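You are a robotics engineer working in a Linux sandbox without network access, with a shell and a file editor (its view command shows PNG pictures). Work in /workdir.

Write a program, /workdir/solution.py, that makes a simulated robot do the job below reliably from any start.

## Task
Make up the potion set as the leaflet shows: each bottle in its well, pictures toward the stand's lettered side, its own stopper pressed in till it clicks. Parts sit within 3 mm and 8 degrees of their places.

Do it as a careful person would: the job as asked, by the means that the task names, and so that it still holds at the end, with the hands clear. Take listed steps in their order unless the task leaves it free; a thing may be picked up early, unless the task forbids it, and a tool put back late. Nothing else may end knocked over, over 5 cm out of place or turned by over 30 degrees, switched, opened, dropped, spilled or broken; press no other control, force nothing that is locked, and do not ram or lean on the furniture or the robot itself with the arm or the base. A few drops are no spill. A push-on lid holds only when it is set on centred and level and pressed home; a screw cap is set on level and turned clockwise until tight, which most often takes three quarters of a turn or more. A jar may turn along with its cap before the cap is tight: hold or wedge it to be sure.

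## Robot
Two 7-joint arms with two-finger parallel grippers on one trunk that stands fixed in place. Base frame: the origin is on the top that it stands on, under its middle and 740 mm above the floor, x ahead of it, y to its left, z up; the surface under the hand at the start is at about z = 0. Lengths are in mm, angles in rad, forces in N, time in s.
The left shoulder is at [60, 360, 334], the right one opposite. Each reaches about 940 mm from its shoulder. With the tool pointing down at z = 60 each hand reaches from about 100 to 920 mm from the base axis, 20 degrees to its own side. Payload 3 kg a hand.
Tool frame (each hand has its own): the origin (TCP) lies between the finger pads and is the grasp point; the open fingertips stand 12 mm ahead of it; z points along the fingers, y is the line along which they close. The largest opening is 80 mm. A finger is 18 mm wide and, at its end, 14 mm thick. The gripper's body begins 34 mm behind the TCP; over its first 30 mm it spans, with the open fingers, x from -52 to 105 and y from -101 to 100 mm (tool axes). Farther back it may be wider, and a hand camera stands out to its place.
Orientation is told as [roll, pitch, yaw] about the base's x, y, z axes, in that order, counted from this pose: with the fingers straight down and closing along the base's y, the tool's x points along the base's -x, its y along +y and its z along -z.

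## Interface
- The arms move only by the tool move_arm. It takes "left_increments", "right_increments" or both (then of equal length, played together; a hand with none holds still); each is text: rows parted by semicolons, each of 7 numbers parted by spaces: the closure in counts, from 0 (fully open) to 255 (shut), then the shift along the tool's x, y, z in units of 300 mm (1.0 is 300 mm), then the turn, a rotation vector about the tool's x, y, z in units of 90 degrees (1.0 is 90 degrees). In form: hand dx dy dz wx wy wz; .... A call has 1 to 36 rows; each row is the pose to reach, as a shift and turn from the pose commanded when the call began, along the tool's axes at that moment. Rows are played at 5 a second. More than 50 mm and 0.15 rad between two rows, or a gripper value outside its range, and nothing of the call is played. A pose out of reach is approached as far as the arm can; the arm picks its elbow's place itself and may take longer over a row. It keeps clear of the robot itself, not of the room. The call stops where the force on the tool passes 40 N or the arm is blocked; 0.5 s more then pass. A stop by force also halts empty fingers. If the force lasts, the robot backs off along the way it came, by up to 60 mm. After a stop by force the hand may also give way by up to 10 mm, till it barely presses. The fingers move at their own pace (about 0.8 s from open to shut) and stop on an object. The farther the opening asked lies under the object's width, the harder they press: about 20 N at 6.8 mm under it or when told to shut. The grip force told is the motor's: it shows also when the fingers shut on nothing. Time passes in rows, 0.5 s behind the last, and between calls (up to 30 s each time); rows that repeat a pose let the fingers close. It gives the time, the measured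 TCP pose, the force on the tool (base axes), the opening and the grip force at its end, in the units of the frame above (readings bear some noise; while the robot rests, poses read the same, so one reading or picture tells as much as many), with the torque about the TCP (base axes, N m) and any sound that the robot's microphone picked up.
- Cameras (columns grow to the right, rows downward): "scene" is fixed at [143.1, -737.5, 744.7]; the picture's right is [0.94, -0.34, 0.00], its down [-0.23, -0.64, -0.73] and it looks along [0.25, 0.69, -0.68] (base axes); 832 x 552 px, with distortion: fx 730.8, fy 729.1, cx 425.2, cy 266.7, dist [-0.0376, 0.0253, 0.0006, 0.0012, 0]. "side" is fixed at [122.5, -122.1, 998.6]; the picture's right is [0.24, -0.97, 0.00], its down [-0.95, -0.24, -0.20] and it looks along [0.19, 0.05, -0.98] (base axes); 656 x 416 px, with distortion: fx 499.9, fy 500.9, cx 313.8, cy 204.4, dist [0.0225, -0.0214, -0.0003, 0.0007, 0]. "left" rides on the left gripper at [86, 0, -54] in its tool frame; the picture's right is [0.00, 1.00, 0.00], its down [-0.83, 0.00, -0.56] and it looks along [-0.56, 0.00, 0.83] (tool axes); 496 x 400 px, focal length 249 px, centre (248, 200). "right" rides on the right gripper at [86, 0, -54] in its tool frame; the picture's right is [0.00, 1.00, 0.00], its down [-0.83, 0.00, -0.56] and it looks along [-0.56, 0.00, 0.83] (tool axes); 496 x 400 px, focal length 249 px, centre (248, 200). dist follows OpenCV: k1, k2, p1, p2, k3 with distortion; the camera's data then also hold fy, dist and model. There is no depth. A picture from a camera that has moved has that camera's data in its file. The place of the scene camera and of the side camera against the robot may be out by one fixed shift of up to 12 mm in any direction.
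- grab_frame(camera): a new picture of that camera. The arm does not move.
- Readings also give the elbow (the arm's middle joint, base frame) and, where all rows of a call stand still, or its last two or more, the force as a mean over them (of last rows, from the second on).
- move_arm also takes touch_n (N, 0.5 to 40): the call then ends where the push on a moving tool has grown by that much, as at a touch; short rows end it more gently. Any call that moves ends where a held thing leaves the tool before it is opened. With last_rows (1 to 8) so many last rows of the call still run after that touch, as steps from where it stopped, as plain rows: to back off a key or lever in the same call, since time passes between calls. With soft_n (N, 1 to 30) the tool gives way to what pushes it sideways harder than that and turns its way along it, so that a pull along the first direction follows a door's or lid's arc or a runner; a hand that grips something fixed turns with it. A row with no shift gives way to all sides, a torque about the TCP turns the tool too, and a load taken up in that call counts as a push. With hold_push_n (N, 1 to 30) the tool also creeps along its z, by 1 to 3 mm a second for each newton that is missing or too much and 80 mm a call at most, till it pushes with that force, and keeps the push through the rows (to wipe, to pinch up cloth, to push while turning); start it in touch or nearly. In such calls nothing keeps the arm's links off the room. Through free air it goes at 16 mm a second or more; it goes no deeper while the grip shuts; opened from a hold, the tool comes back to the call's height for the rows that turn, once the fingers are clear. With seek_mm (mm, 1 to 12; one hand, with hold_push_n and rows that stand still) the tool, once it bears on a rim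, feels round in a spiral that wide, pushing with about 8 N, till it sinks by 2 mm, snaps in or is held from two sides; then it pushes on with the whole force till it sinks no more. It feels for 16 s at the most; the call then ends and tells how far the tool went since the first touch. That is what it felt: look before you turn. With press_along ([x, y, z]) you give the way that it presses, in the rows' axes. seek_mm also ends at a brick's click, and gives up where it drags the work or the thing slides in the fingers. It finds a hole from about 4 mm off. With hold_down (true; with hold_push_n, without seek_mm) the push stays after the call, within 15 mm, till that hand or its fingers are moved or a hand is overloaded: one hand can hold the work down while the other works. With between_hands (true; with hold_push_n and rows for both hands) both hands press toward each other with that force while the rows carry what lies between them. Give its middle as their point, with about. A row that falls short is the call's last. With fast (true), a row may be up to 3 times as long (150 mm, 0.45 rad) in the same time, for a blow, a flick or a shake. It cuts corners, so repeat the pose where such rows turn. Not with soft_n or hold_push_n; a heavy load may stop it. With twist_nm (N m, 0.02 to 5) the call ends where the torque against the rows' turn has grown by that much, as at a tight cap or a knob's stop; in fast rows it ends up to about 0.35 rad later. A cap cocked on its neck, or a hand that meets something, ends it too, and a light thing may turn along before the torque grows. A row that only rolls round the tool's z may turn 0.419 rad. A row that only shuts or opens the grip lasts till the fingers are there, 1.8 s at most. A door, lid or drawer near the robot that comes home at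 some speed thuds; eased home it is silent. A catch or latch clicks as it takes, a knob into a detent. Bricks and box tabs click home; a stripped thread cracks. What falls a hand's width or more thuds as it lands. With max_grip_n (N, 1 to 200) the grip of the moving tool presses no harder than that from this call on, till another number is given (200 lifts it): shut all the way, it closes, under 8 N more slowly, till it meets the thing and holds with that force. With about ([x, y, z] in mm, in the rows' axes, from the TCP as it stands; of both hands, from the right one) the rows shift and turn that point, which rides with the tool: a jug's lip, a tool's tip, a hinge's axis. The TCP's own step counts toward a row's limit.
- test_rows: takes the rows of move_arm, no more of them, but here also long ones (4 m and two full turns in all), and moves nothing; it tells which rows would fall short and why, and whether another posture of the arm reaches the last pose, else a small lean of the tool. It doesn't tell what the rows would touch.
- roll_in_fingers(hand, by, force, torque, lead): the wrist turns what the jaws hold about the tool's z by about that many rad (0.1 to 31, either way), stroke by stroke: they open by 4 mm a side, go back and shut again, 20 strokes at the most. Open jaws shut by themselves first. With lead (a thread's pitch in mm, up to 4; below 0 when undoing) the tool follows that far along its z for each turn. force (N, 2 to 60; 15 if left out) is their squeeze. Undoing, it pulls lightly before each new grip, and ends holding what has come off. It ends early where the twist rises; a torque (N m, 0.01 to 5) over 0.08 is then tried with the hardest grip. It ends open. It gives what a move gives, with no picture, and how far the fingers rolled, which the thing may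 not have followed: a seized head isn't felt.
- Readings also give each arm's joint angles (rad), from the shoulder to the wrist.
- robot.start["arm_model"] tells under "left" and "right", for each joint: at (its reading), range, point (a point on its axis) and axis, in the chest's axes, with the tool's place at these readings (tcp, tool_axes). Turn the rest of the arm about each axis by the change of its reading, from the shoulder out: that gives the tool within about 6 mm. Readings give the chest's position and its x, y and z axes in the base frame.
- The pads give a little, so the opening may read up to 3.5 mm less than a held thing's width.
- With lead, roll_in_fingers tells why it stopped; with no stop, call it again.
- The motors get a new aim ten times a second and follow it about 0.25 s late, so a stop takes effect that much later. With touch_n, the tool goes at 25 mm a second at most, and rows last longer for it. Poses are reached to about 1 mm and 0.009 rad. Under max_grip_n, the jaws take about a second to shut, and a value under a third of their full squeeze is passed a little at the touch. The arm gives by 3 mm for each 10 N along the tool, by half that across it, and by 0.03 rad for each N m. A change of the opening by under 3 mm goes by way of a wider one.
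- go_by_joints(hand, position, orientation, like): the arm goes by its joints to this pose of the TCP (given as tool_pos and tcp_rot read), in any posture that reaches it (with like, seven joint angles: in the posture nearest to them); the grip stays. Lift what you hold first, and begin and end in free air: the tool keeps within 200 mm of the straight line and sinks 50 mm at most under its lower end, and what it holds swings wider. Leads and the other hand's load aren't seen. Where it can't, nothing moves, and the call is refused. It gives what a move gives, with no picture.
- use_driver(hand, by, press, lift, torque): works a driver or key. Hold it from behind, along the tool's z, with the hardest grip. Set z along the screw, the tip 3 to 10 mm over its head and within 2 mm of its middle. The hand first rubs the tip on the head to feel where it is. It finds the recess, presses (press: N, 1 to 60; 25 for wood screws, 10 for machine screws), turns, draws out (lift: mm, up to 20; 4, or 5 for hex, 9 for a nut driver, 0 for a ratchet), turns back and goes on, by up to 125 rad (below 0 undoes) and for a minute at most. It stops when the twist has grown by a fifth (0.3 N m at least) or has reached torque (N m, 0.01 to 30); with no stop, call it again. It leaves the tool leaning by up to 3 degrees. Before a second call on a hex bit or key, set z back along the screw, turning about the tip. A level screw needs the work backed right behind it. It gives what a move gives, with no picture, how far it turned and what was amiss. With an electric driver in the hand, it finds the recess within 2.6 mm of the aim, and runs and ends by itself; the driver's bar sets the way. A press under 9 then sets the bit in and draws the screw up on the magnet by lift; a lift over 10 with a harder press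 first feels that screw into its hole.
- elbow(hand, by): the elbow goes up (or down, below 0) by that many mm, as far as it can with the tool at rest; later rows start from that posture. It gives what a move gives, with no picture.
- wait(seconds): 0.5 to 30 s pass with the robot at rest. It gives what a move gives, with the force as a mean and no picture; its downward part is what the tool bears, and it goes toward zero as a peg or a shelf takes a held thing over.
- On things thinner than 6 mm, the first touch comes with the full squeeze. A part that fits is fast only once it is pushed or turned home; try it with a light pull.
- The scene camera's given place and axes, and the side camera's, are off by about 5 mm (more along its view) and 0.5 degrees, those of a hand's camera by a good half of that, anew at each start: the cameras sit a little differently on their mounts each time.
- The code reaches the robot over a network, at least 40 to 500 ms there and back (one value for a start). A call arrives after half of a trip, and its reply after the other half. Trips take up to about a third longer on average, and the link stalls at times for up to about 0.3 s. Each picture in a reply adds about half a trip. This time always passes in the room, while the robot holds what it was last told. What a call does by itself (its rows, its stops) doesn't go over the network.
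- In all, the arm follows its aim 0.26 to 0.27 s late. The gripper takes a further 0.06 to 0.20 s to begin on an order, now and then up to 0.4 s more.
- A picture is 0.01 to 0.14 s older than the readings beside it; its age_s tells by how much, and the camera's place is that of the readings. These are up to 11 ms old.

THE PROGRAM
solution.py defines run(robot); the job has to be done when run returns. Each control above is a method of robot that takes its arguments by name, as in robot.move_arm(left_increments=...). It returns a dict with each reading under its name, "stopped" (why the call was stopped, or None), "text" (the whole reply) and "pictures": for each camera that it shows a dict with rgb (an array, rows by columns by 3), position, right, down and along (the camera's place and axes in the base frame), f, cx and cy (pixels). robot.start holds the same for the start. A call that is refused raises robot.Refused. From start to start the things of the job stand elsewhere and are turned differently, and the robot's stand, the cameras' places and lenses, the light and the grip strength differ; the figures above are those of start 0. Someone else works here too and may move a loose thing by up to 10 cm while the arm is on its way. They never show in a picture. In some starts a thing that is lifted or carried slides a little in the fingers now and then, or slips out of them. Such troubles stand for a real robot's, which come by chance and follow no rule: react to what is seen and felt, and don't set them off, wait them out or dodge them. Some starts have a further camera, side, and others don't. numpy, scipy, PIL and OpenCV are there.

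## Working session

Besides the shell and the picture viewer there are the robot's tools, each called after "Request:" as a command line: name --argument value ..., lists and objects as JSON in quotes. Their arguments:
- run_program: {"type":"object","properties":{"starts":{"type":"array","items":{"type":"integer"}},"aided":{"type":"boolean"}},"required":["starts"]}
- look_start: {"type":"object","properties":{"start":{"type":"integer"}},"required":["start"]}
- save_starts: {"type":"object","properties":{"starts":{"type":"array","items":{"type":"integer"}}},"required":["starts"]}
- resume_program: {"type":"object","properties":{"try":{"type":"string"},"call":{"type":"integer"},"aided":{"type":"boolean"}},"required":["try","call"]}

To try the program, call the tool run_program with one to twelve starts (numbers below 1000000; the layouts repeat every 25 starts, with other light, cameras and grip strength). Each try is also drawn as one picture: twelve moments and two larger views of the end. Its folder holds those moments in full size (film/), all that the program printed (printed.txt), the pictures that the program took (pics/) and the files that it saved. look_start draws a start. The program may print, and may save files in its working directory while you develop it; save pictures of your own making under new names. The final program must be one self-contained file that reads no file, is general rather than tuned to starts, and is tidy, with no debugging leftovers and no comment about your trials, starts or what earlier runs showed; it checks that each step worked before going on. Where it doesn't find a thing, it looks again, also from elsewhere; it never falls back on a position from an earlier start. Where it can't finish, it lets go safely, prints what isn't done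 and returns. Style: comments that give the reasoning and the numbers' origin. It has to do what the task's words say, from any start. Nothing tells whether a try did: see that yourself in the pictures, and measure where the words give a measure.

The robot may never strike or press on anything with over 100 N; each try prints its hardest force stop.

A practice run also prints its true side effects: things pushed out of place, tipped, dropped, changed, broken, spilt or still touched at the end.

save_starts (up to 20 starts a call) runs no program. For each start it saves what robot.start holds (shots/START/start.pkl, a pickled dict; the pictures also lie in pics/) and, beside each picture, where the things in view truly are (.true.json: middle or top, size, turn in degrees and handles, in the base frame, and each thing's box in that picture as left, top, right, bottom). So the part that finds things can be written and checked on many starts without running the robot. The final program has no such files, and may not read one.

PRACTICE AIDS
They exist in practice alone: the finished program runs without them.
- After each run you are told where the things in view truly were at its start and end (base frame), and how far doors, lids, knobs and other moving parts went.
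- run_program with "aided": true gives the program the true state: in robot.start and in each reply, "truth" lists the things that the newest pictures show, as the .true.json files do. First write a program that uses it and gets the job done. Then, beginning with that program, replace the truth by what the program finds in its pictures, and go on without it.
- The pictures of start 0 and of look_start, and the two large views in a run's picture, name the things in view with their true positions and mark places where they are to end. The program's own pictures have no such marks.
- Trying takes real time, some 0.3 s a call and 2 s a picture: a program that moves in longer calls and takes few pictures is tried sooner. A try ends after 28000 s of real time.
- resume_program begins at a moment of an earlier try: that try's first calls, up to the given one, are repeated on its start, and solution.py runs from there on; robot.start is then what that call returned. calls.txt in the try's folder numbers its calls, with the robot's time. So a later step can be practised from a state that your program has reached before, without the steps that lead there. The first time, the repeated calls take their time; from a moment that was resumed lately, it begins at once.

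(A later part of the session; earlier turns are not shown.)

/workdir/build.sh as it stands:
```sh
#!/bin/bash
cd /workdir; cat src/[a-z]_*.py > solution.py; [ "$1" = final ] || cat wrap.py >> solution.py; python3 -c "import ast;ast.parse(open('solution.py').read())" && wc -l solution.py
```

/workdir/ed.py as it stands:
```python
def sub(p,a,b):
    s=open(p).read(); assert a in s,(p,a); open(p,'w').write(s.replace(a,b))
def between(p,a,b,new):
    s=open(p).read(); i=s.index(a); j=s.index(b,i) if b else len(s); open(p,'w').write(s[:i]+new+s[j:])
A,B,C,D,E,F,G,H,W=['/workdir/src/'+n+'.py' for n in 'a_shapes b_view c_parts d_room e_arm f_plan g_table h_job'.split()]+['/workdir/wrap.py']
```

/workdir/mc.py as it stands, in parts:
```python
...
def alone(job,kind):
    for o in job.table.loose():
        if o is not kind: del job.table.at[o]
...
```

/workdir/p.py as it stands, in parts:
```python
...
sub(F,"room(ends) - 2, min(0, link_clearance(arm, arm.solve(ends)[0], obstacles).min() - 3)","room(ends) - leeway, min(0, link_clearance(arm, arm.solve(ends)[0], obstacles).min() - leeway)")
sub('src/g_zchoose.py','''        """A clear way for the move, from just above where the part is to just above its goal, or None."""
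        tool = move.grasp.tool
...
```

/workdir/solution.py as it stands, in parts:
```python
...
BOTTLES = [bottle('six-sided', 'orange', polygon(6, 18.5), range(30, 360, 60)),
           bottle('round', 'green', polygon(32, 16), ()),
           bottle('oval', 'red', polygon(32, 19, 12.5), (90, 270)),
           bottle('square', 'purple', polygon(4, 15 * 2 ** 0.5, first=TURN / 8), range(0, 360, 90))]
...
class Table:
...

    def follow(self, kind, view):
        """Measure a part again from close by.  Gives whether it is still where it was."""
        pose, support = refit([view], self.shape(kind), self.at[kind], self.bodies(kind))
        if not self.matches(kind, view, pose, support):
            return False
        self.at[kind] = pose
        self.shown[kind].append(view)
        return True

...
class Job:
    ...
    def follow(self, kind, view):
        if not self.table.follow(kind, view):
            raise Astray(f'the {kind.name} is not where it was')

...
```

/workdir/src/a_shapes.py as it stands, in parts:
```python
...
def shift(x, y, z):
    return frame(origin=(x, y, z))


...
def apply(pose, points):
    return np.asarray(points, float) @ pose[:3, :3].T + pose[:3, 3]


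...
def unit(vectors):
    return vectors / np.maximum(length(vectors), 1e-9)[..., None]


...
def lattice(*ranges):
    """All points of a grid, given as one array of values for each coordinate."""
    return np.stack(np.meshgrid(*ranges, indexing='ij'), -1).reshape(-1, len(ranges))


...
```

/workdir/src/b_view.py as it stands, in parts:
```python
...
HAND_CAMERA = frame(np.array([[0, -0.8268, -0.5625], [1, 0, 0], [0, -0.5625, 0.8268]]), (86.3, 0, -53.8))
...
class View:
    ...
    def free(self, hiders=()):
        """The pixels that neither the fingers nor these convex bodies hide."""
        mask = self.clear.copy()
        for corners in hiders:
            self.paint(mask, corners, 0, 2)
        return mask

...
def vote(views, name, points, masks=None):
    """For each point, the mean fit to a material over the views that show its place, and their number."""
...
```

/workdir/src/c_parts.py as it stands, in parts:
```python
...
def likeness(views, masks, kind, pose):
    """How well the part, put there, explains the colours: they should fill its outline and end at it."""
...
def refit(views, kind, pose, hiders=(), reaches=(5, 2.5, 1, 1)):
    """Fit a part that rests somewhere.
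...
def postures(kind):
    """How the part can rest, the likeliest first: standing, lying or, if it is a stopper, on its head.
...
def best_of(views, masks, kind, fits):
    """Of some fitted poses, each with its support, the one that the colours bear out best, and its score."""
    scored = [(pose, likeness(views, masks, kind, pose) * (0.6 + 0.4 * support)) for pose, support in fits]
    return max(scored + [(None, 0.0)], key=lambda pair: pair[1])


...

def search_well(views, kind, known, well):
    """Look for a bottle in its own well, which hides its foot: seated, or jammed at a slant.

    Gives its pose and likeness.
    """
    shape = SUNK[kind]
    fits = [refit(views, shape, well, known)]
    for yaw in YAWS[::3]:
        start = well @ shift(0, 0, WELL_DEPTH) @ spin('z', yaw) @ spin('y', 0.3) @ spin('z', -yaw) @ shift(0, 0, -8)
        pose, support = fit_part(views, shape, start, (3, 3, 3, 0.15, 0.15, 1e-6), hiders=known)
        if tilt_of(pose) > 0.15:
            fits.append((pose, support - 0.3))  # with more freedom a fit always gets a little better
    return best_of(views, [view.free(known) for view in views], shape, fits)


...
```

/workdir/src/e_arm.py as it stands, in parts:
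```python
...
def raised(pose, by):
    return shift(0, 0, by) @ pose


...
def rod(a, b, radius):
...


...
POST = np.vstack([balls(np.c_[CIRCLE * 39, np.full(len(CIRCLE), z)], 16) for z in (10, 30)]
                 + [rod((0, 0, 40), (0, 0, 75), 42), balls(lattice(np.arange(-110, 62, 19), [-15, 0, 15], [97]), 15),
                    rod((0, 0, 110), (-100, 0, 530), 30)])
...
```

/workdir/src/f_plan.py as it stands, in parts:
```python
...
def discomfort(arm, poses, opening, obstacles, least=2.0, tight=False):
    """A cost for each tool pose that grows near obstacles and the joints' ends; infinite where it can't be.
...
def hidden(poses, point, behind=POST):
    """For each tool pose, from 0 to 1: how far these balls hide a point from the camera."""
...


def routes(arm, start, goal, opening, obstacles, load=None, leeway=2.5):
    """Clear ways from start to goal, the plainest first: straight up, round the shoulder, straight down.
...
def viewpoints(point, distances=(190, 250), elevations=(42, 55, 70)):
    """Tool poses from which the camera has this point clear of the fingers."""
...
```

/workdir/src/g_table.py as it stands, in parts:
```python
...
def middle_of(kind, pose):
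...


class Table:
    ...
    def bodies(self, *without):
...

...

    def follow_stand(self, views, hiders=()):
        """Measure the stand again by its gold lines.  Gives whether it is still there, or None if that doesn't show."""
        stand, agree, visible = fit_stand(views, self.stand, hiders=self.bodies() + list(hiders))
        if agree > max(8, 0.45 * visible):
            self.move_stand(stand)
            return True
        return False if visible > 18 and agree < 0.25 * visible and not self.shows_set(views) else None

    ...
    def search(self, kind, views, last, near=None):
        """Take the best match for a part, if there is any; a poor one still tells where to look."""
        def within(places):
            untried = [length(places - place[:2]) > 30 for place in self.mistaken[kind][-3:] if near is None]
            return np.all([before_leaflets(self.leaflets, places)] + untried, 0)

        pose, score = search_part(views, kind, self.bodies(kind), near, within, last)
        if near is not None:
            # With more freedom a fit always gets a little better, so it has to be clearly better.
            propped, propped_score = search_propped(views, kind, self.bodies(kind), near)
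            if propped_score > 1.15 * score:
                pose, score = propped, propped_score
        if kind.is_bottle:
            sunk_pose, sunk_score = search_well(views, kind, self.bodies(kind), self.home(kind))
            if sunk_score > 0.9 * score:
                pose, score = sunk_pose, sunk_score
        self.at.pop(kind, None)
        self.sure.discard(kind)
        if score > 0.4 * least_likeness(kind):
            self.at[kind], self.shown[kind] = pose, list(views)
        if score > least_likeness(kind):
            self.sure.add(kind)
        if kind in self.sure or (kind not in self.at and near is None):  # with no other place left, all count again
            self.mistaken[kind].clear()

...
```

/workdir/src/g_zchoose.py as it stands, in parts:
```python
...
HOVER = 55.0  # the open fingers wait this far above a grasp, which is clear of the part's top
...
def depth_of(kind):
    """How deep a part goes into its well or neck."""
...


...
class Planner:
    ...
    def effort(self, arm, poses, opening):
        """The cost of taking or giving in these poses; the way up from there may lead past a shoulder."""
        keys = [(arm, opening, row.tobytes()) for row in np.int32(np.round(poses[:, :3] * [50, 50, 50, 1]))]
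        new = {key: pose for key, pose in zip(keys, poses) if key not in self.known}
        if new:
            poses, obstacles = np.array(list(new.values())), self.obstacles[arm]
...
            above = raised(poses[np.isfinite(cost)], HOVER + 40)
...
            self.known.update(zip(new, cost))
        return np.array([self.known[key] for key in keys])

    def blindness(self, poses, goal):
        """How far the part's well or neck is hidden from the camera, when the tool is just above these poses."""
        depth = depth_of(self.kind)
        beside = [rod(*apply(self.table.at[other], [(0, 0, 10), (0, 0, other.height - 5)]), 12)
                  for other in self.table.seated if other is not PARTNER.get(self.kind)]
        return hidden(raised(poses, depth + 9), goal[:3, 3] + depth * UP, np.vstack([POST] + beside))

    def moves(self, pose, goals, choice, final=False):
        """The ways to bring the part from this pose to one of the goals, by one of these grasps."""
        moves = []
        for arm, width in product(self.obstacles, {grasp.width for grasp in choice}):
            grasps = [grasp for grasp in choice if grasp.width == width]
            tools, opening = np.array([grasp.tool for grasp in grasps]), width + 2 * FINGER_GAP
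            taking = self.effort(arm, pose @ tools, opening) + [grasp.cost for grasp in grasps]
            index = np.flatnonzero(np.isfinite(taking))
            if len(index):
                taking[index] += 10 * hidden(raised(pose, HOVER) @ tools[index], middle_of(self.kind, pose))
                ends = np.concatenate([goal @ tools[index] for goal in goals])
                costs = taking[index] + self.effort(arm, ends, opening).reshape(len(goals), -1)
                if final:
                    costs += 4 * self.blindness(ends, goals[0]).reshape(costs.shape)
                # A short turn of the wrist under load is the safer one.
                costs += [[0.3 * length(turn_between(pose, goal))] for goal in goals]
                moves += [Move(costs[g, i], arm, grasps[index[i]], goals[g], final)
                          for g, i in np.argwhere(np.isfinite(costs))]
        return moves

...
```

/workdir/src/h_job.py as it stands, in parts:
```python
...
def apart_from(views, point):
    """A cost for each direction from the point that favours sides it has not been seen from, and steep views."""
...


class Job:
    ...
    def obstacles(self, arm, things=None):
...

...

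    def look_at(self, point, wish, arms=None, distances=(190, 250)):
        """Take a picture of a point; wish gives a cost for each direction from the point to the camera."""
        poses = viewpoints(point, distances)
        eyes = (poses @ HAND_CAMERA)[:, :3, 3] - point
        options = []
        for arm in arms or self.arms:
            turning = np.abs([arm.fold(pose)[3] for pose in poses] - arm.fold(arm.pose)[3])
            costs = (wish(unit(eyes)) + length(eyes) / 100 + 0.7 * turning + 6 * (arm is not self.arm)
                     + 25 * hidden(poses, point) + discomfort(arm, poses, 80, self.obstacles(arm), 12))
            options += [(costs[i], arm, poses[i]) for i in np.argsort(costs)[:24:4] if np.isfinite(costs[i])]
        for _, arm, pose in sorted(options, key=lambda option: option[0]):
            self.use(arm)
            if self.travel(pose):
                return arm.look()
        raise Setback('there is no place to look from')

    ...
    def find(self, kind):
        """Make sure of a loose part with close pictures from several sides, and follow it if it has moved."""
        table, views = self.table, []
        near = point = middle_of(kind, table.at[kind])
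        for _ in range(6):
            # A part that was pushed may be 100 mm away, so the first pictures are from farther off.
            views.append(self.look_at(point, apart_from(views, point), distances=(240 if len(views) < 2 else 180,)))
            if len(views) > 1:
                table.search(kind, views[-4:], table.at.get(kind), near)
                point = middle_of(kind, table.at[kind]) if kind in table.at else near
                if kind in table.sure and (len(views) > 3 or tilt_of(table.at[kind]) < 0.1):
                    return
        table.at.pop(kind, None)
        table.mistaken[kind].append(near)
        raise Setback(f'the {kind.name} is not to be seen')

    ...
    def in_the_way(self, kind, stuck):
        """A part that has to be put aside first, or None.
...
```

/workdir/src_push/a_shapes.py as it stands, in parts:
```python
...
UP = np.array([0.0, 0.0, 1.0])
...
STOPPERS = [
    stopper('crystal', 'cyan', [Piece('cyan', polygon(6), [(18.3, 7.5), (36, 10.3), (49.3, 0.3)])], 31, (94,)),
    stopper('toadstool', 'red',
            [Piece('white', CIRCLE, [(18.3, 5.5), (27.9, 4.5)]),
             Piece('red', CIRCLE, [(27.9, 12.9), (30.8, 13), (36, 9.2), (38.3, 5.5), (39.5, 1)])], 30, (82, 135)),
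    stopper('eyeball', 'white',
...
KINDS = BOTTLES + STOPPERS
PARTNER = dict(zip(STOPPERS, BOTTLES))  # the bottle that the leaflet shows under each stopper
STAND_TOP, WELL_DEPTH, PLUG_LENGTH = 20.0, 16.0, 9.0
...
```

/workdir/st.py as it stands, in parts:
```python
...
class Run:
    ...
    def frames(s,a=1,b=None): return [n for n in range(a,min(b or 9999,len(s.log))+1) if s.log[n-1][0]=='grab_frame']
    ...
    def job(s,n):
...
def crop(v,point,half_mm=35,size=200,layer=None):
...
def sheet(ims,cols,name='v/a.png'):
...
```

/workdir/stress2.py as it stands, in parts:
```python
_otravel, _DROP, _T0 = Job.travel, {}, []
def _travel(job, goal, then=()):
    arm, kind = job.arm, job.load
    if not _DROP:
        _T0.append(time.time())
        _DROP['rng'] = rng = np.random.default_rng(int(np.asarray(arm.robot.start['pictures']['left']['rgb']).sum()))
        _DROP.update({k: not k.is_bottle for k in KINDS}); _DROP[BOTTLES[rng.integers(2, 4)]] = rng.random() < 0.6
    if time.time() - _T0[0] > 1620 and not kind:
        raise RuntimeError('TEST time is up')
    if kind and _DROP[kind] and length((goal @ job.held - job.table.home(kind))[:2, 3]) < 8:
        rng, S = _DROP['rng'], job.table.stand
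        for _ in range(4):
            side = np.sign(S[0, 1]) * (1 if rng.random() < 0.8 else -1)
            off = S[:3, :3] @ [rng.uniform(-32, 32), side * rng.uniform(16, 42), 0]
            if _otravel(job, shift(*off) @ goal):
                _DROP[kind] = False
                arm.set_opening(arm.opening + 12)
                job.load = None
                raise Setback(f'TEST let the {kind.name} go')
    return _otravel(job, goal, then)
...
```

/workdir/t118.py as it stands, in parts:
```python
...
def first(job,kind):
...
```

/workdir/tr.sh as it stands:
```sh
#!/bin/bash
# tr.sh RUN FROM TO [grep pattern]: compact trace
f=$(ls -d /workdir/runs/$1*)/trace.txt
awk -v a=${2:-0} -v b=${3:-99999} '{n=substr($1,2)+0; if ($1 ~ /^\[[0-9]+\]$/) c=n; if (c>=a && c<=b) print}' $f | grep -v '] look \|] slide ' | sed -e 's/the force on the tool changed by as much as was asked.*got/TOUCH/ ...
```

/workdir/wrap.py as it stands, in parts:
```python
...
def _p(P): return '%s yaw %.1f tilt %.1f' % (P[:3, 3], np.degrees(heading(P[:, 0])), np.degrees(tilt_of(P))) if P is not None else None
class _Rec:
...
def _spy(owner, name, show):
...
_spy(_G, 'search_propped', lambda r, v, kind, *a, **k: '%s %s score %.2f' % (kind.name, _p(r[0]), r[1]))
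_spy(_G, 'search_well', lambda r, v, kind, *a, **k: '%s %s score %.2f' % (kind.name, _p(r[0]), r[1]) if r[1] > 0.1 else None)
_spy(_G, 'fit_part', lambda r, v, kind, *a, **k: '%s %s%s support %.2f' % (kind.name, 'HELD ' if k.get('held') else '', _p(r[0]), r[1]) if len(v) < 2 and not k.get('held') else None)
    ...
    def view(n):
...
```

View /workdir/v/a.png

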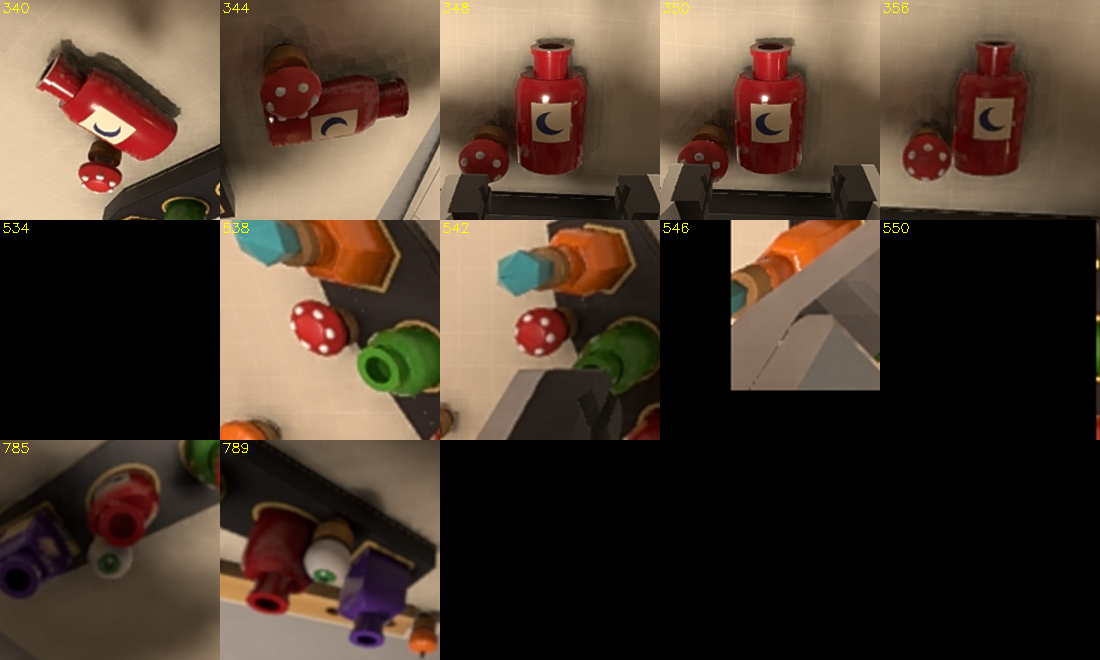

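```bash
cd /workdir && python3 - <<'E'
exec(open('ed.py').read()); Z='src/g_zchoose.py'
sub(C,'def search_well(','''def search_stand(views, kind, known, stand, within):
    """Look for a stopper that has dropped straight down, and stands on the stand between the bottles.

    Gives its pose and likeness.
    """
    masks, (colour, heights, _) = [view.free(known) for view in views], postures(kind)[0]
    feet = apply(stand, lattice(np.arange(-112, 113, 4), np.arange(-32, 33, 4), [STAND_TOP]))
    share, seen = vote(views, colour, feet + heights[0] * UP, masks)
    poses = [shift(*foot) for foot in feet[np.argsort(-share * seen / (seen + 1) * within(feet[:, :2]))[:40]]]
    poses.sort(key=lambda pose: likeness(views, masks, kind, pose), reverse=True)
    return best_of(views, masks, kind, [refit(views, kind, pose, known) for pose in poses[:2]])


def search_well(''')
sub(G,'''                pose, score = sunk_pose, sunk_score
''','''                pose, score = sunk_pose, sunk_score
        elif self.seated:
            upper_pose, upper_score = search_stand(views, kind, self.bodies(kind), self.stand, within)
            if upper_score > score:
                pose, score = upper_pose, upper_score
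''')
sub(G,'    def follow_stand(','''    def pillars(self, *without):
        """Balls for what is tall enough to be in the camera's way: the post and the seated parts."""
        return np.vstack([POST] + [rod(*apply(self.at[kind], [(0, 0, 10), (0, 0, kind.height - 5)]), 12)
                                   for kind in self.seated if kind not in without])

    def follow_stand(''')
between(Z,"        depth = depth_of(self.kind)\n        beside","    def moves(",'''        depth = depth_of(self.kind)
        return hidden(raised(poses, depth + 9), goal[:3, 3] + depth * UP, self.table.pillars(PARTNER.get(self.kind)))

''')
sub(H,"arms=None, distances=(190, 250)):","arms=None, distances=(190, 250), hiders=POST):")
sub(H,"25 * hidden(poses, point)","25 * hidden(poses, point, hiders)")
sub(H,"            views.append(self.look_at(point, apart_from(views, point), distances=(240 if len(views) < 2 else 180,)))\n",
"            distance = 240 if len(views) < 2 else 180\n            views.append(self.look_at(point, apart_from(views, point), None, [distance], table.pillars()))\n")
sub(W,"_spy(_G, 'search_well'","_spy(_G, 'search_stand', lambda r, v, kind, *a, **k: '%s %s score %.2f' % (kind.name, _p(r[0]), r[1]) if r[1] > 0.1 else None)\n_spy(_G, 'search_well'")
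E
cat > t120.py <<'E'
exec(open('t118.py').read().split('for seed in [')[0])
for name,ki,end,true in [('10042',5,550,(325,-125)),('10045',5,573,(377,-250)),('10035',6,928,(387,-152)),('10031',6,731,(369,-239)),('10042',6,1333,(420,-80))][int(sys.argv[1])::2]:
    r=Run('053_start'+name); job=r.job(end-50); tb=job.table; kind=KINDS[ki]; vs=[r.view(n) for n in r.frames(end-46,end)]; tb.at.pop(kind,None); out=[name,kind.name,true]
    for k in STOPPERS[ki-4:]:
        t0=time.time(); P,s=search_stand(vs,k,tb.bodies(k),tb.stand,lambda p:1); out.append('%s %s %.2f %.0fs'%(k.colour,P[:3,3].round(),s,time.time()-t0) if k is kind else '%.2f'%s)
        if k is kind: tb.at[k]=P
    out.append(first(job,kind))
    if 'none' in out[-1]:
        job.traps[kind]=2; out.append(first(job,kind))
    if 'none' in out[-1]:
        alone(job,kind); t0=time.time(); o=job.in_the_way(kind,True); out.append('out: %s %.0fs'%(o and o.name,time.time()-t0))
        if o:
            tb.seated.remove(o); out.append(first(job,o)); tb.at[o]=shift(250,50,0); out.append(first(job,kind))
    print(*out,sep=' | ',flush=True)
E
(OMP_NUM_THREADS=1 timeout 200 python3 t120.py 0 > v/a0.txt 2>&1 &  OMP_NUM_THREADS=1 timeout 200 python3 t120.py 1 > v/a1.txt 2>&1; wait); cat v/a0.txt v/a1.txt;  W=130 ./tr.sh 053_start10032 900 9999 'search_p.* crystal|SETB|test' | sed -n '/let the cry/,$p' | head -12
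```

```text
10042 | toadstool stopper | (325, -125) | red [ 324. -125.   20.] 0.63 1s | 0.06 | 0.01 | OK#1 right c9 w26 rpy [  0. -30. 105.] 4s
10035 | eyeball stopper | (387, -152) | white [ 387. -152.   20.] 0.46 1s | 0.02 | none(0) 14s | none(0) 15s | out: square bottle 16s | OK#1 left c3 w30 rpy [ -0.  10. -89.] 6s | OK#1 left c4 w23 rpy [ -0. -10. 135.] 4s
10042 | eyeball stopper | (420, -80) | white [419. -80.  20.] 0.48 1s | 0.02 | none(0) 14s | none(0) 13s | out: oval bottle 30s | OK#1 right c11 w20 rpy [  0.   0. 155.] 5s | OK#1 right c2 w23 rpy [  0. -10.  45.] 3s
10045 | toadstool stopper | (377, -250) | red [ 376. -249.   20.] 0.47 1s | 0.05 | 0.01 | none(0) 16s | none(0) 17s | out: round bottle 33s | OK#1 left c5 w32 rpy [  -0.  -10. -123.] 4s | OK#1 left c3 w26 rpy [ -0.  -0. 135.] 4s
10031 | eyeball stopper | (369, -239) | white [ 369. -239.   20.] 0.42 0s | 0.01 | none(0) 13s | none(0) 13s | out: oval bottle 12s | OK#1 left c12 w20 rpy [ -0. -10. 118.] 5s | OK#1 left c3 w23 rpy [   0.    0. -135.] 3s
[961] SETBACK TEST let the crystal stopper go
[1012] search_part crystal stopper [534.14 78.83 12.61] yaw 6.6 tilt 93.7 score 0.20
[1020] search_part crystal stopper [534.72 79.82 11.57] yaw 5.9 tilt 92.8 score 0.59
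[1020] search_propped crystal stopper [534.3 79.96 11.67] yaw 86.7 tilt 92.3 score 0.62
[1020] SETBACK there is no place to look from
[1067] search_part crystal stopper [534.85 78.21 12.66] yaw 5.3 tilt 93.8 score 0.19
```

```bash
cd /workdir && cat > t121.py <<'E'
exec(open('st.py').read())
r=Run('053_start10032'); job=r.job(1012); tb=job.table; k=KINDS[4]; p=middle_of(k,tb.at[k]); views=[r.view(n) for n in r.frames(1013,1020)]
for a in job.arms: a.reading=[l[2] for l in r.log[:1020] if l[0] in('move_arm','go_by_joints')][-1]
print(tb.leaflets, p, job.arm.side, job.arm.pose[:3,3])
for D in (180,240):
  poses=viewpoints(p,[D]); eyes=(poses@HAND_CAMERA)[:,:3,3]-p
  for arm in job.arms:
    d=discomfort(arm,poses,80,job.obstacles(arm),12); costs=apart_from(views,p)(unit(eyes))+d
    print(D,arm.side,np.isfinite(d).sum(),[(poses[i][:3,3].round().tolist(),next(routes(arm,arm.pose if arm is job.arm else arm.hub,poses[i],80,job.obstacles(arm)),None) is not None) for i in np.argsort(costs)[:12:4] if np.isfinite(costs[i])])
E
timeout 100 python3 t121.py
```

```text
[(np.float64(451.2861105545868), np.float64(-0.1214260909649573), np.float64(-399.7728162214515), np.float64(79.06251801949315)), (np.float64(510.7432208240421), np.float64(-0.013352311174871595), np.float64(36.830619595252074), np.float64(697.3347187563523))] [509.7   76.04  11.01] right [502.5 173.1 151.8]
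180 left 0 []
180 right 0 []
240 left 42 [([477.0, -16.0, 152.0], True), ([436.0, 13.0, 152.0], True), ([454.0, 21.0, 152.0], True)]
240 right 40 [([418.0, 44.0, 152.0], True), ([442.0, 37.0, 152.0], True), ([434.0, 56.0, 152.0], True)]
```

```bash
cd /workdir && python3 - <<'E'
exec(open('ed.py').read())
sub('stress2.py',"_DROP.update({k: not k.is_bottle for k in KINDS}); _DROP[BOTTLES[rng.integers(2, 4)]] = rng.random() < 0.6","pair = [(5, 7), (6, 7), (5, 6)][rng.integers(3)]; _DROP.update({k: KINDS.index(k) in pair for k in KINDS})")
sub('stress2.py',"rng.uniform(-32, 32), side * rng.uniform(16, 42)","rng.uniform(25, 31) * (-1 if kind is KINDS[7] else rng.choice([-1, 1])), side * rng.uniform(16, 24)")
sub('stress2.py',"1620","1440")
sub('stress2.py',"< 0.8","< 0.5")
E
./build.sh final && awk 'length>120' solution.py; python3 - <<'E'
import ast,builtins
src=open('/workdir/solution.py').read(); t=ast.parse(src)
names={n.id for n in ast.walk(t) if isinstance(n,ast.Name) and isinstance(n.ctx,ast.Load)}|{n.attr for n in ast.walk(t) if isinstance(n,ast.Attribute)}
defs={n.name for n in ast.walk(t) if isinstance(n,(ast.FunctionDef,ast.ClassDef))}|{n.id for n in ast.walk(t) if isinstance(n,ast.Name) and isinstance(n.ctx,ast.Store)}|{a.asname or a.name for n in ast.walk(t) if isinstance(n,(ast.Import,ast.ImportFrom)) for a in n.names}
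args={n.arg for n in ast.walk(t) if isinstance(n,ast.arg)}|{n.name for n in ast.walk(t) if isinstance(n,ast.ExceptHandler)}
print('unused',defs-names); print('undefined',{n.id for n in ast.walk(t) if isinstance(n,ast.Name)}-defs-args-set(dir(builtins)))
E
./build.sh && cat stress2.py >> solution.py
```

```text
2265 solution.py
            cost[np.isfinite(cost)] += np.minimum(0.5 * discomfort(arm, above, opening, obstacles, tight=self.tight), 12)
unused {'__init__', 'run', '_', '__post_init__'}
undefined set()
2371 solution.py
```

Request:
run_program --starts '[10067,10054,10070,10056,10062,10064]'

```text
start 10067: the program ran to its end; ended at 1518 s after 1006 calls; force stops 0; side effects: none; picture: runs/054_start10067/film.png
truly, at the start (base frame, mm): potion stand middle [368.0, -78.0, 10.0], turned 20.0 degrees; round potion bottle middle [234.0, 33.0, 35.0], turned 156.0 degrees; square potion bottle middle [111.0, -150.0, 35.0], turned -173.0 degrees; six-sided potion bottle middle [355.0, 78.0, 35.0], turned 62.0 degrees; oval potion bottle middle [334.0, 193.0, 35.0], turned 16.0 degrees; toadstool stopper middle [92.0, 56.0, 20.0], turned 79.0 degrees; pumpkin stopper middle [388.0, -211.0, 21.0], turned -138.0 degrees; crystal stopper middle [325.0, -270.0, 25.0], turned -96.0 degrees; eyeball stopper middle [41.0, -145.0, 20.0], turned -122.0 degrees; leaflet middle [606.0, -123.0, 133.0], turned -91.0 degrees; ghost shade middle [346.0, 303.0, 48.0], turned -100.0 degrees; leaflet middle [595.0, 433.0, 133.0], turned -90.0 degrees
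truly, at the end (base frame, mm): potion stand middle [367.0, -79.0, 10.0], turned 20.0 degrees; round potion bottle middle [340.0, -88.0, 39.0], turned 19.0 degrees; square potion bottle middle [445.0, -50.0, 39.0], turned 21.0 degrees; six-sided potion bottle middle [289.0, -109.0, 39.0], turned 21.0 degrees; oval potion bottle middle [393.0, -69.0, 39.0], turned 20.0 degrees; toadstool stopper middle [340.0, -88.0, 85.0], turned 85.0 degrees; pumpkin stopper middle [445.0, -50.0, 86.0], turned -29.0 degrees; crystal stopper middle [289.0, -109.0, 90.0], turned -99.0 degrees; eyeball stopper middle [393.0, -69.0, 85.0], turned -148.0 degrees
Setback: TEST let the toadstool stopper go.
Setback: there is no way to take the toadstool stopper.
Setback: there is no way to take the toadstool stopper.
Setback: the toadstool stopper is not where it was.
Setback: there is no way to take the toadstool stopper.
Setback: TEST let the pumpkin stopper go.
Setback: there is no way to take the pumpkin stopper.
The potion set is made up.
calls 1006 real 1427 s ['505532']

start 10054: the program ran to its end; ended at 1005 s after 611 calls; force stops 0; side effects: none; picture: runs/054_start10054/film.png
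truly, at the start (base frame, mm): potion stand middle [421.0, -220.0, 10.0], turned 72.0 degrees; round potion bottle middle [255.0, 43.0, 35.0], turned -102.0 degrees; square potion bottle middle [458.0, 125.0, 35.0], turned -101.0 degrees; six-sided potion bottle middle [348.0, 161.0, 35.0], turned 137.0 degrees; oval potion bottle middle [433.0, 37.0, 35.0], turned -84.0 degrees; toadstool stopper middle [188.0, -198.0, 20.0], turned -111.0 degrees; pumpkin stopper middle [158.0, 39.0, 21.0], turned -101.0 degrees; crystal stopper middle [301.0, -39.0, 25.0], turned -19.0 degrees; eyeball stopper middle [317.0, -103.0, 20.0], turned -151.0 degrees; leaflet middle [645.0, 383.0, 133.0], turned -90.0 degrees; leaflet middle [668.0, -61.0, 133.0], turned -89.0 degrees; ghost shade middle [396.0, 253.0, 48.0], turned -100.0 degrees; night light base middle [361.0, 383.0, 15.0], turned -90.0 degrees
truly, at the end (base frame, mm): potion stand middle [419.0, -213.0, 10.0], turned 66.0 degrees; round potion bottle middle [408.0, -239.0, 39.0], turned 68.0 degrees; square potion bottle middle [453.0, -136.0, 39.0], turned 66.0 degrees; six-sided potion bottle middle [386.0, -290.0, 39.0], turned 66.0 degrees; oval potion bottle middle [431.0, -188.0, 39.0], turned 66.0 degrees; toadstool stopper middle [408.0, -239.0, 85.0], turned 177.0 degrees; pumpkin stopper middle [453.0, -136.0, 86.0], turned -97.0 degrees; crystal stopper middle [386.0, -290.0, 90.0], turned -24.0 degrees; eyeball stopper middle [431.0, -188.0, 85.0], turned -161.0 degrees
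Setback: TEST let the toadstool stopper go.
Setback: TEST let the eyeball stopper go.
Setback: the fingers met something on the way to the eyeball stopper.
Setback: the fingers met something on the way to the eyeball stopper.
Setback: there is no way to take the eyeball stopper.
The potion set is made up.
calls 611 real 858 s ['435844']

start 10070: the program ran to its end; ended at 1481 s after 1153 calls; force stops 0; side effects: none; picture: runs/054_start10070/film.png
truly, at the start (base frame, mm): potion stand middle [351.0, -250.0, 10.0], turned 100.0 degrees; round potion bottle middle [366.0, -96.0, 35.0], turned 78.0 degrees; square potion bottle middle [266.0, -39.0, 35.0], turned 180.0 degrees; six-sided potion bottle middle [477.0, -138.0, 35.0], turned -160.0 degrees; oval potion bottle middle [406.0, -405.0, 35.0], turned 143.0 degrees; toadstool stopper middle [156.0, -229.0, 20.0], turned 98.0 degrees; pumpkin stopper middle [349.0, 18.0, 21.0], turned 167.0 degrees; crystal stopper middle [214.0, -29.0, 25.0], turned 74.0 degrees; eyeball stopper middle [105.0, -187.0, 20.0], turned 124.0 degrees; leaflet middle [622.0, -269.0, 133.0], turned -90.0 degrees; ghost shade middle [396.0, 153.0, 48.0], turned -100.0 degrees
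truly, at the end (base frame, mm): potion stand middle [350.0, -255.0, 10.0], turned 101.0 degrees; round potion bottle middle [356.0, -282.0, 39.0], turned 102.0 degrees; square potion bottle middle [334.0, -173.0, 39.0], turned 101.0 degrees; six-sided potion bottle middle [366.0, -337.0, 39.0], turned 101.0 degrees; oval potion bottle middle [345.0, -228.0, 39.0], turned 101.0 degrees; toadstool stopper middle [356.0, -282.0, 85.0], turned -130.0 degrees; pumpkin stopper middle [349.0, 18.0, 21.0], turned 167.0 degrees; crystal stopper middle [366.0, -337.0, 90.0], turned 71.0 degrees; eyeball stopper middle [333.0, -263.0, 40.0], turned 169.0 degrees; leaflet middle [622.0, -269.0, 133.0], turned -90.0 degrees
Setback: the oval bottle slipped from the fingers.
Setback: the oval bottle met nothing where it should sit.
Setback: TEST let the toadstool stopper go.
Setback: TEST let the eyeball stopper go.
Setback: there is no way to take the eyeball stopper.
Setback: there is no way to take the eyeball stopper.
Setback: the oval bottle is not where it was.
Setback: there is no way to take the eyeball stopper.
Setback: the oval bottle is not where it was.
Setback: there is no way to take the eyeball stopper.
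Setback: the oval bottle is not where it was.
Setback: there is no way to take the eyeball stopper.
Setback: the oval bottle is not where it was.
Setback: there is no way to take the eyeball stopper.
lution.py", line 1843, in survey
    if self.travel(tool_pose(eye, 0, pitch) @ shift(*-HAND_CAMERA[:3, 3])):
       ~~~~~~~~~~~^^^^^^^^^^^^^^^^^^^^^^^^^^^^^^^^^^^^^^^^^^^^^^^^^^^^^^^^
  File "solution.py", line 2381, in _travel
    raise RuntimeError('TEST time is up')
RuntimeError: TEST time is up

calls 1153 real 1450 s ['437840']

start 10056: the program ran to its end; ended at 1454 s after 865 calls; force stops 0; side effects: none; picture: runs/054_start10056/film.png
truly, at the start (base frame, mm): potion stand middle [362.0, -190.0, 10.0], turned -106.0 degrees; round potion bottle middle [341.0, 91.0, 35.0], turned 9.0 degrees; square potion bottle middle [326.0, -7.0, 35.0], turned -29.0 degrees; six-sided potion bottle middle [155.0, -161.0, 35.0], turned -12.0 degrees; oval potion bottle middle [191.0, -245.0, 35.0], turned -92.0 degrees; toadstool stopper middle [88.0, -208.0, 20.0], turned 91.0 degrees; pumpkin stopper middle [266.0, -329.0, 21.0], turned 154.0 degrees; crystal stopper middle [251.0, 21.0, 25.0], turned -122.0 degrees; eyeball stopper middle [391.0, 24.0, 20.0], turned -157.0 degrees; leaflet middle [633.0, -202.0, 133.0], turned -88.0 degrees; ghost shade middle [396.0, 203.0, 48.0], turned -100.0 degrees
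truly, at the end (base frame, mm): potion stand middle [366.0, -192.0, 10.0], turned -107.0 degrees; round potion bottle middle [280.0, 22.0, 35.0], turned -117.0 degrees; square potion bottle middle [341.0, -272.0, 39.0], turned -108.0 degrees; six-sided potion bottle middle [392.0, -111.0, 39.0], turned -107.0 degrees; oval potion bottle middle [358.0, -218.0, 39.0], turned -108.0 degrees; toadstool stopper middle [399.0, -143.0, 40.0], turned -31.0 degrees; pumpkin stopper middle [266.0, -329.0, 21.0], turned 154.0 degrees; crystal stopper middle [392.0, -111.0, 90.0], turned -138.0 degrees; eyeball stopper middle [391.0, 24.0, 20.0], turned -157.0 degrees; witch hat middle [281.0, 218.0, 23.0], turned -90.0 degrees; ghost shade middle [396.0, 203.0, 48.0], turned -100.0 degrees; night light base middle [361.0, 333.0, 15.0], turned -90.0 degrees; leaflet middle [633.0, -202.0, 133.0], turned -88.0 degrees
Setback: TEST let the toadstool stopper go.
Setback: there is no way to take the toadstool stopper.
Setback: there is no way to take the toadstool stopper.
Setback: the round bottle slid in the fingers.
Setback: there is no way to take the toadstool stopper.
Setback: the toadstool stopper is not where it was.
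Setback: there is no way to take the toadstool stopper.
Setback: the toadstool stopper is not where it was.
Setback: there is no way to take the toadstool stopper.
        ~~~~~~~~~~~~^^^^^^^^^^^^^^^^^^^^^^^^^^^^^^^^^^^^^^^^^^^^^^^^^^^^^^^^^^^^^^^^^^^^
  File "solution.py", line 1830, in look_at
    if self.travel(pose):
       ~~~~~~~~~~~^^^^^^
  File "solution.py", line 2381, in _travel
    raise RuntimeError('TEST time is up')
RuntimeError: TEST time is up

calls 865 real 1456 s ['378172']

start 10062: the program ran to its end; ended at 1435 s after 1033 calls; force stops 0; side effects: none; picture: runs/054_start10062/film.png
truly, at the start (base frame, mm): potion stand middle [425.0, -216.0, 10.0], turned -79.0 degrees; round potion bottle middle [436.0, 97.0, 35.0], turned 10.0 degrees; square potion bottle middle [495.0, 89.0, 35.0], turned 162.0 degrees; six-sided potion bottle middle [330.0, -29.0, 35.0], turned 80.0 degrees; oval potion bottle middle [143.0, -42.0, 35.0], turned -47.0 degrees; toadstool stopper middle [336.0, -192.0, 20.0], turned -108.0 degrees; pumpkin stopper middle [368.0, 168.0, 21.0], turned -90.0 degrees; crystal stopper middle [266.0, -7.0, 25.0], turned -44.0 degrees; eyeball stopper middle [237.0, 78.0, 20.0], turned 14.0 degrees; leaflet middle [645.0, 383.0, 133.0], turned -90.0 degrees; leaflet middle [662.0, -136.0, 133.0], turned -85.0 degrees; ghost shade middle [396.0, 253.0, 48.0], turned -100.0 degrees; night light base middle [361.0, 383.0, 15.0], turned -90.0 degrees
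truly, at the end (base frame, mm): potion stand middle [418.0, -213.0, 10.0], turned -80.0 degrees; round potion bottle middle [412.0, -186.0, 39.0], turned -82.0 degrees; square potion bottle middle [432.0, -296.0, 39.0], turned -80.0 degrees; six-sided potion bottle middle [404.0, -131.0, 39.0], turned -80.0 degrees; oval potion bottle middle [422.0, -241.0, 39.0], turned -79.0 degrees; toadstool stopper middle [412.0, -186.0, 85.0], turned 21.0 degrees; pumpkin stopper middle [368.0, 168.0, 21.0], turned -90.0 degrees; crystal stopper middle [404.0, -131.0, 90.0], turned -51.0 degrees; eyeball stopper middle [433.0, -210.0, 40.0], turned -10.0 degrees; leaflet middle [662.0, -136.0, 133.0], turned -85.0 degrees
Setback: TEST let the toadstool stopper go.
Setback: there is no way to take the toadstool stopper.
Setback: TEST let the eyeball stopper go.
Setback: there is no way to take the eyeball stopper.
Setback: there is no way to take the eyeball stopper.
Setback: the oval bottle is not where it was.
Setback: there is no way to take the eyeball stopper.
Setback: the oval bottle is not where it was.
Setback: there is no way to take the eyeball stopper.
Setback: the oval bottle is not where it was.
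Setback: there is no way to take the eyeball stopper.
Setback: the oval bottle is not where it was.
ollow(kind, self.look_at(middle, wish))
                      ~~~~~~~~~~~~^^^^^^^^^^^^^^
  File "solution.py", line 1830, in look_at
    if self.travel(pose):
       ~~~~~~~~~~~^^^^^^
  File "solution.py", line 2381, in _travel
    raise RuntimeError('TEST time is up')
RuntimeError: TEST time is up

calls 1033 real 1463 s ['443728']

start 10064: the program ran to its end; ended at 1183 s after 869 calls; force stops 0; side effects: none; picture: runs/054_start10064/film.png
truly, at the start (base frame, mm): potion stand middle [404.0, -169.0, 10.0], turned -117.0 degrees; round potion bottle middle [516.0, 181.0, 35.0], turned 67.0 degrees; square potion bottle middle [370.0, -9.0, 35.0], turned -164.0 degrees; six-sided potion bottle middle [195.0, -162.0, 35.0], turned 67.0 degrees; oval potion bottle middle [245.0, 32.0, 35.0], turned 151.0 degrees; toadstool stopper middle [250.0, 96.0, 20.0], turned -27.0 degrees; pumpkin stopper middle [237.0, -330.0, 21.0], turned 51.0 degrees; crystal stopper middle [301.0, -5.0, 25.0], turned 50.0 degrees; eyeball stopper middle [132.0, 82.0, 20.0], turned 42.0 degrees; leaflet middle [664.0, -47.0, 133.0], turned -91.0 degrees; ghost shade middle [396.0, 303.0, 48.0], turned -100.0 degrees
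truly, at the end (base frame, mm): potion stand middle [404.0, -169.0, 10.0], turned -116.0 degrees; round potion bottle middle [416.0, -144.0, 39.0], turned -118.0 degrees; square potion bottle middle [367.0, -245.0, 39.0], turned -116.0 degrees; six-sided potion bottle middle [441.0, -94.0, 39.0], turned -117.0 degrees; oval potion bottle middle [392.0, -195.0, 39.0], turned -118.0 degrees; toadstool stopper middle [416.0, -144.0, 85.0], turned -11.0 degrees; pumpkin stopper middle [367.0, -245.0, 86.0], turned -74.0 degrees; crystal stopper middle [441.0, -94.0, 90.0], turned 36.0 degrees; eyeball stopper middle [392.0, -195.0, 85.0], turned -16.0 degrees
Setback: TEST let the toadstool stopper go.
Setback: there is no way to take the toadstool stopper.
Setback: there is no way to take the toadstool stopper.
Setback: TEST let the pumpkin stopper go.
Setback: the square bottle is not where it was.
Setback: the square bottle is not where it was.
The potion set is made up.
calls 869 real 1095 s ['488128']
```

```bash
cd /workdir && cp final_v4.py solution.py && for r in runs/054_*; do echo $r; grep -hE ' approach .*final False|in_the_way' $r/trace.txt | awk '/approach/{printf "%s %s %s c%s w%s h%s; ", $1,$3,$5,$7,$11,$13; next} {printf "%s; ", $0}' | sed 's/in_the_way//g; s/ stopper stuck//g'; echo; done
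```

```text
runs/054_start10054
[334] toadstool left c32.1 w40.0 h20; [548]  eyeball True traps 1 -> None; 
runs/054_start10056
[342]  toadstool True traps 1 -> None; [401]  toadstool True traps 2 -> round bottle; [412] round right c5.5 w32 h45; [538]  toadstool True traps 3 -> round bottle; [549] round right c5.6 w32 h45; [586] toadstool right c9.7 w26 h29; [687]  toadstool True traps 4 -> round bottle; [698] round right c5.5 w32 h45; [735] toadstool right c10.0 w26 h29; [836]  toadstool True traps 5 -> round bottle; [847] round right c5.4 w32 h45; 
runs/054_start10062
[374]  toadstool True traps 1 -> None; [391] toadstool left c19.7 w26 h34; [557]  eyeball True traps 1 -> None; [612]  eyeball True traps 2 -> oval bottle; [623] oval right c4.3 w25 h45; [732]  eyeball True traps 3 -> oval bottle; [743] oval right c4.3 w25 h45; [850]  eyeball True traps 4 -> oval bottle; [861] oval right c4.4 w25 h45; [968]  eyeball True traps 5 -> oval bottle; [979] oval right c4.5 w25 h45; 
runs/054_start10064
[356]  toadstool True traps 1 -> None; [411]  toadstool True traps 2 -> round bottle; [422] round right c4.3 w32 h45; [459] toadstool right c6.2 w26 h34; 
runs/054_start10067
[155] oval right c5.7 w25 h45; [393]  toadstool True traps 1 -> pumpkin stopper; [396] pumpkin right c5.2 w25 h25; [477]  toadstool True traps 2 -> round bottle; [488] round left c4.1 w32 h45; [525] toadstool left c7.9 w26 h34; [626]  toadstool True traps 3 -> round bottle; [637] round right c4.2 w32 h45; [674] toadstool right c8.4 w26 h34; [923]  pumpkin True traps 1 -> None; [942] pumpkin left c33.5 w40.0 h24; 
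runs/054_start10070
[304] oval right c5.6 w25 h45; [512] toadstool left c33.4 w40.0 h17; [688]  eyeball True traps 1 -> None; [743]  eyeball True traps 2 -> oval bottle; [760] oval left c3.9 w25 h45; [857]  eyeball True traps 3 -> oval bottle; [874] oval left c3.9 w25 h45; [971]  eyeball True traps 4 -> oval bottle; [988] oval left c3.9 w25 h45; [1085]  eyeball True traps 5 -> oval bottle; [1102] oval left c3.9 w25 h45; 
```

```bash
cd /workdir && W=130 ./tr.sh 054_start10062 623 640 'fit_part|likeness|SETB' | head -5; W=130 ./tr.sh 054_start10070 760 775 'fit_part|likeness|SETB' | head -5; W=130 ./tr.sh 054_start10056 586 596 'fit_part|likeness|SETB' | head -6;  W=130 ./tr.sh 054_start10054 380 560 'search_.* eyeball|TOUCH|approach eye|fit_stand|SETB' | sed -n '/let the eye/,$p' | sed 's/eyeball stopper//' | head -16; cat > t116.py <<'E'
exec(open('st.py').read())
ims=[]
for name,k,fr in (('10062',2,(623,630)),('10070',2,(760,767)),('10056',5,(586,593)),('10067',5,(525,532))):
    r=Run('054_start'+name); job=r.job(fr[0]); p=middle_of(KINDS[k],job.table.at[KINDS[k]]); fs=r.frames(*fr)
    ims+=[crop(r.view(n),p,60,220) for n in (fs[0],fs[-1])]
sheet(ims,4)
E
python3 t116.py
```

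```text
[624] fit_part oval bottle [ 429.87 -244.4 4. ] yaw -77.5 tilt 0.0 support 0.60
[626] fit_part oval bottle [ 430.17 -244.07 4. ] yaw -77.4 tilt 0.0 support 0.46
[626] likeness 0.61
[628] fit_part oval bottle [ 429.99 -244.45 4. ] yaw -77.4 tilt 0.0 support 0.46
[628] likeness 0.34
[761] fit_part oval bottle [ 345.99 -222.76 4. ] yaw 100.6 tilt 0.0 support 0.81
[763] fit_part oval bottle [ 345.96 -222.16 4. ] yaw 100.8 tilt 0.0 support 0.77
[765] fit_part oval bottle [ 346.01 -222.32 4. ] yaw 100.8 tilt 0.0 support 0.52
[765] likeness 0.31
[767] fit_part oval bottle [ 346.01 -222.32 4. ] yaw 100.8 tilt 0.0 support 0.00
[587] fit_part toadstool stopper [ 395.67 -142.17 20. ] yaw 0.0 tilt 0.0 support 0.90
[589] fit_part toadstool stopper [ 395.71 -142.07 20. ] yaw 0.0 tilt 0.0 support 0.88
[591] fit_part toadstool stopper [ 395.71 -142.07 20. ] yaw 0.0 tilt 0.0 support 0.00
[591] SETBACK the toadstool stopper is not where it was
[596] fit_part round bottle [280.72 21.49 -0. ] yaw -120.0 tilt 0.0 support 0.90
[416] SETBACK TEST let the  go
[463] fit_stand 10 views [ 420.31 -212.22 0. ] yaw 65.7 tilt 0.0 agree 0 of 0
[463] search_part  [ 434.14 -153.87 0. ] yaw 0.0 tilt 0.0 score 0.25
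[463] search_stand  [ 423.52 -150.7 20. ] yaw -0.0 tilt 0.0 score 0.53
[466] approach  right cost 8.1 final True width 23 height 31 lean 20 goal [ 432.39 -186.79 65. ] yaw -24.3 tilt 0.0
[470] move right 8 T t 770.4 [422.1, -150.9, 83.0] [0.0, 0.347, 2.611] F [-0.1, -0.4, 2.1] w 33.4 0.0 ["stopped in row 6 (right ha
[470] SETBACK the fingers met something on the way to the 
[479] search_part  [ 416.29 -171.11 0. ] yaw -0.0 tilt 0.0 score 0.22
[479] search_propped  [ 423.45 -150.71 19.48] yaw -120.0 tilt 0.0 score 0.46
[479] search_stand  [ 423.49 -150.61 20. ] yaw 0.0 tilt 0.0 score 0.45
[488] approach  left cost 7.6 final True width 23 height 31 lean -20 goal [ 432.39 -186.79 65. ] yaw -144.3 tilt 0.
[492] move left 9 T t 809.4 [420.8, -150.4, 82.7] [-0.009, -0.354, -0.516] F [1.1, 0.2, 0.8] w 33.3 0.0 ["stopped in row 7 (left h
[492] SETBACK the fingers met something on the way to the 
[501] search_part  [ 428.71 -154.32 0. ] yaw 0.0 tilt 0.0 score 0.21
[501] search_propped  [ 422.97 -150.74 19.56] yaw 114.3 tilt 0.0 score 0.54
[501] search_stand  [ 422.91 -150.75 20. ] yaw -0.0 tilt 0.0 score 0.53
```

View /workdir/v/a.png

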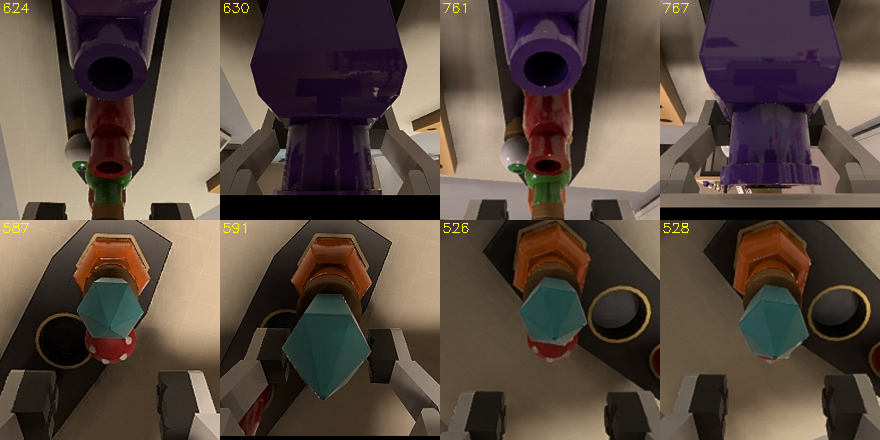

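```bash
cd /workdir && python3 - <<'E'
exec(open('ed.py').read()); Z='src/g_zchoose.py'
sub(H,'''    def follow(self, kind, view):
        if not self.table.follow(kind, view):
''','''    def follow(self, kind, view):
        """The part has to be where it was, unless the post or a seated part hides it in this picture."""
        covered = hidden(view.tool[None], middle_of(kind, self.table.at[kind]), self.table.pillars(kind))[0] > 0.8
        if not (self.table.follow(kind, view) or covered):
''')
sub(Z,'''            cost = discomfort(arm, poses, opening, obstacles, tight=self.tight)
            above = raised(poses[np.isfinite(cost)], HOVER + 40)
            cost[np.isfinite(cost)] += np.minimum(0.5 * discomfort(arm, above, opening, obstacles, tight=self.tight), 12)
''','''            cost = discomfort(arm, poses, opening, obstacles, tight=self.tight)
            above = discomfort(arm, raised(poses[np.isfinite(cost)], HOVER + 40), opening, obstacles, tight=self.tight)
            cost[np.isfinite(cost)] += np.minimum(0.5 * above, 12)
''')
sub(Z,'''                taking[index] += 10 * hidden(raised(pose, HOVER) @ tools[index], middle_of(self.kind, pose))
''','''                hovering = raised(pose, HOVER) @ tools[index]
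                taking[index] += 10 * hidden(hovering, middle_of(self.kind, pose), self.table.pillars())
''')
E
cat > t122.py <<'E'
exec(open('t118.py').read().split('for seed in [')[0])
for name,k,fr in (('10062',2,(623,630)),('10070',2,(760,767)),('10056',5,(586,593)),('10067',5,(525,532))):
    r=Run('054_start'+name); job=r.job(fr[0]); kind=KINDS[k]; job.table.shown[kind]=[]; out=[]
    for n in r.frames(*fr):
        v=r.view(n); h=hidden(v.tool[None],middle_of(kind,job.table.at[kind]),job.table.pillars(kind))[0]
        try: job.follow(kind,v); out.append('%d ok %.2f'%(n,h))
        except Astray: out.append('%d ASTRAY %.2f'%(n,h))
    print(name,out,job.table.at[kind][:3,3], first(job,kind) if k==5 else '')
tb=Run('054_start10054').job(466).table; print({k.colour+str(k.is_bottle)[0]:p[:3,3].round().tolist() for k,p in tb.at.items()})
E
timeout 100 python3 t122.py; ./build.sh final && awk 'length>120' solution.py; grep -n "TEST\|pickle\|open(" solution.py; cp solution.py final_v5.py; md5sum solution.py
```

```text
10062 ['624 ok 0.67', '626 ok 0.85', '628 ok 1.00', '630 ok 1.00'] [ 429.98 -244.45    4.  ] 
10070 ['761 ok 0.66', '763 ok 0.85', '765 ok 1.00', '767 ok 1.00'] [ 346.01 -222.35    4.  ] 
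10056 ['587 ok 1.00', '589 ok 1.00', '591 ok 1.00'] [ 395.71 -142.07   20.  ] OK#1 right c5 w26 rpy [  0. -30. 105.] 5s
10067 ['526 ok 1.00', '528 ok 1.00'] [ 319.17 -121.56   20.  ] OK#1 left c5 w26 rpy [  0. -30. 165.] 5s
{'greenT': [409.0, -238.0, 4.0], 'redF': [409.0, -238.0, 65.0], 'purpleT': [455.0, -136.0, 4.0], 'orangeT': [386.0, -288.0, 4.0], 'redT': [432.0, -187.0, 4.0], 'cyanF': [386.0, -288.0, 65.0], 'orangeF': [158.0, 39.0, -0.0], 'whiteF': [424.0, -151.0, 20.0]}
2268 solution.py
04e9211830c89d0359704a50b8ada353  solution.py
```

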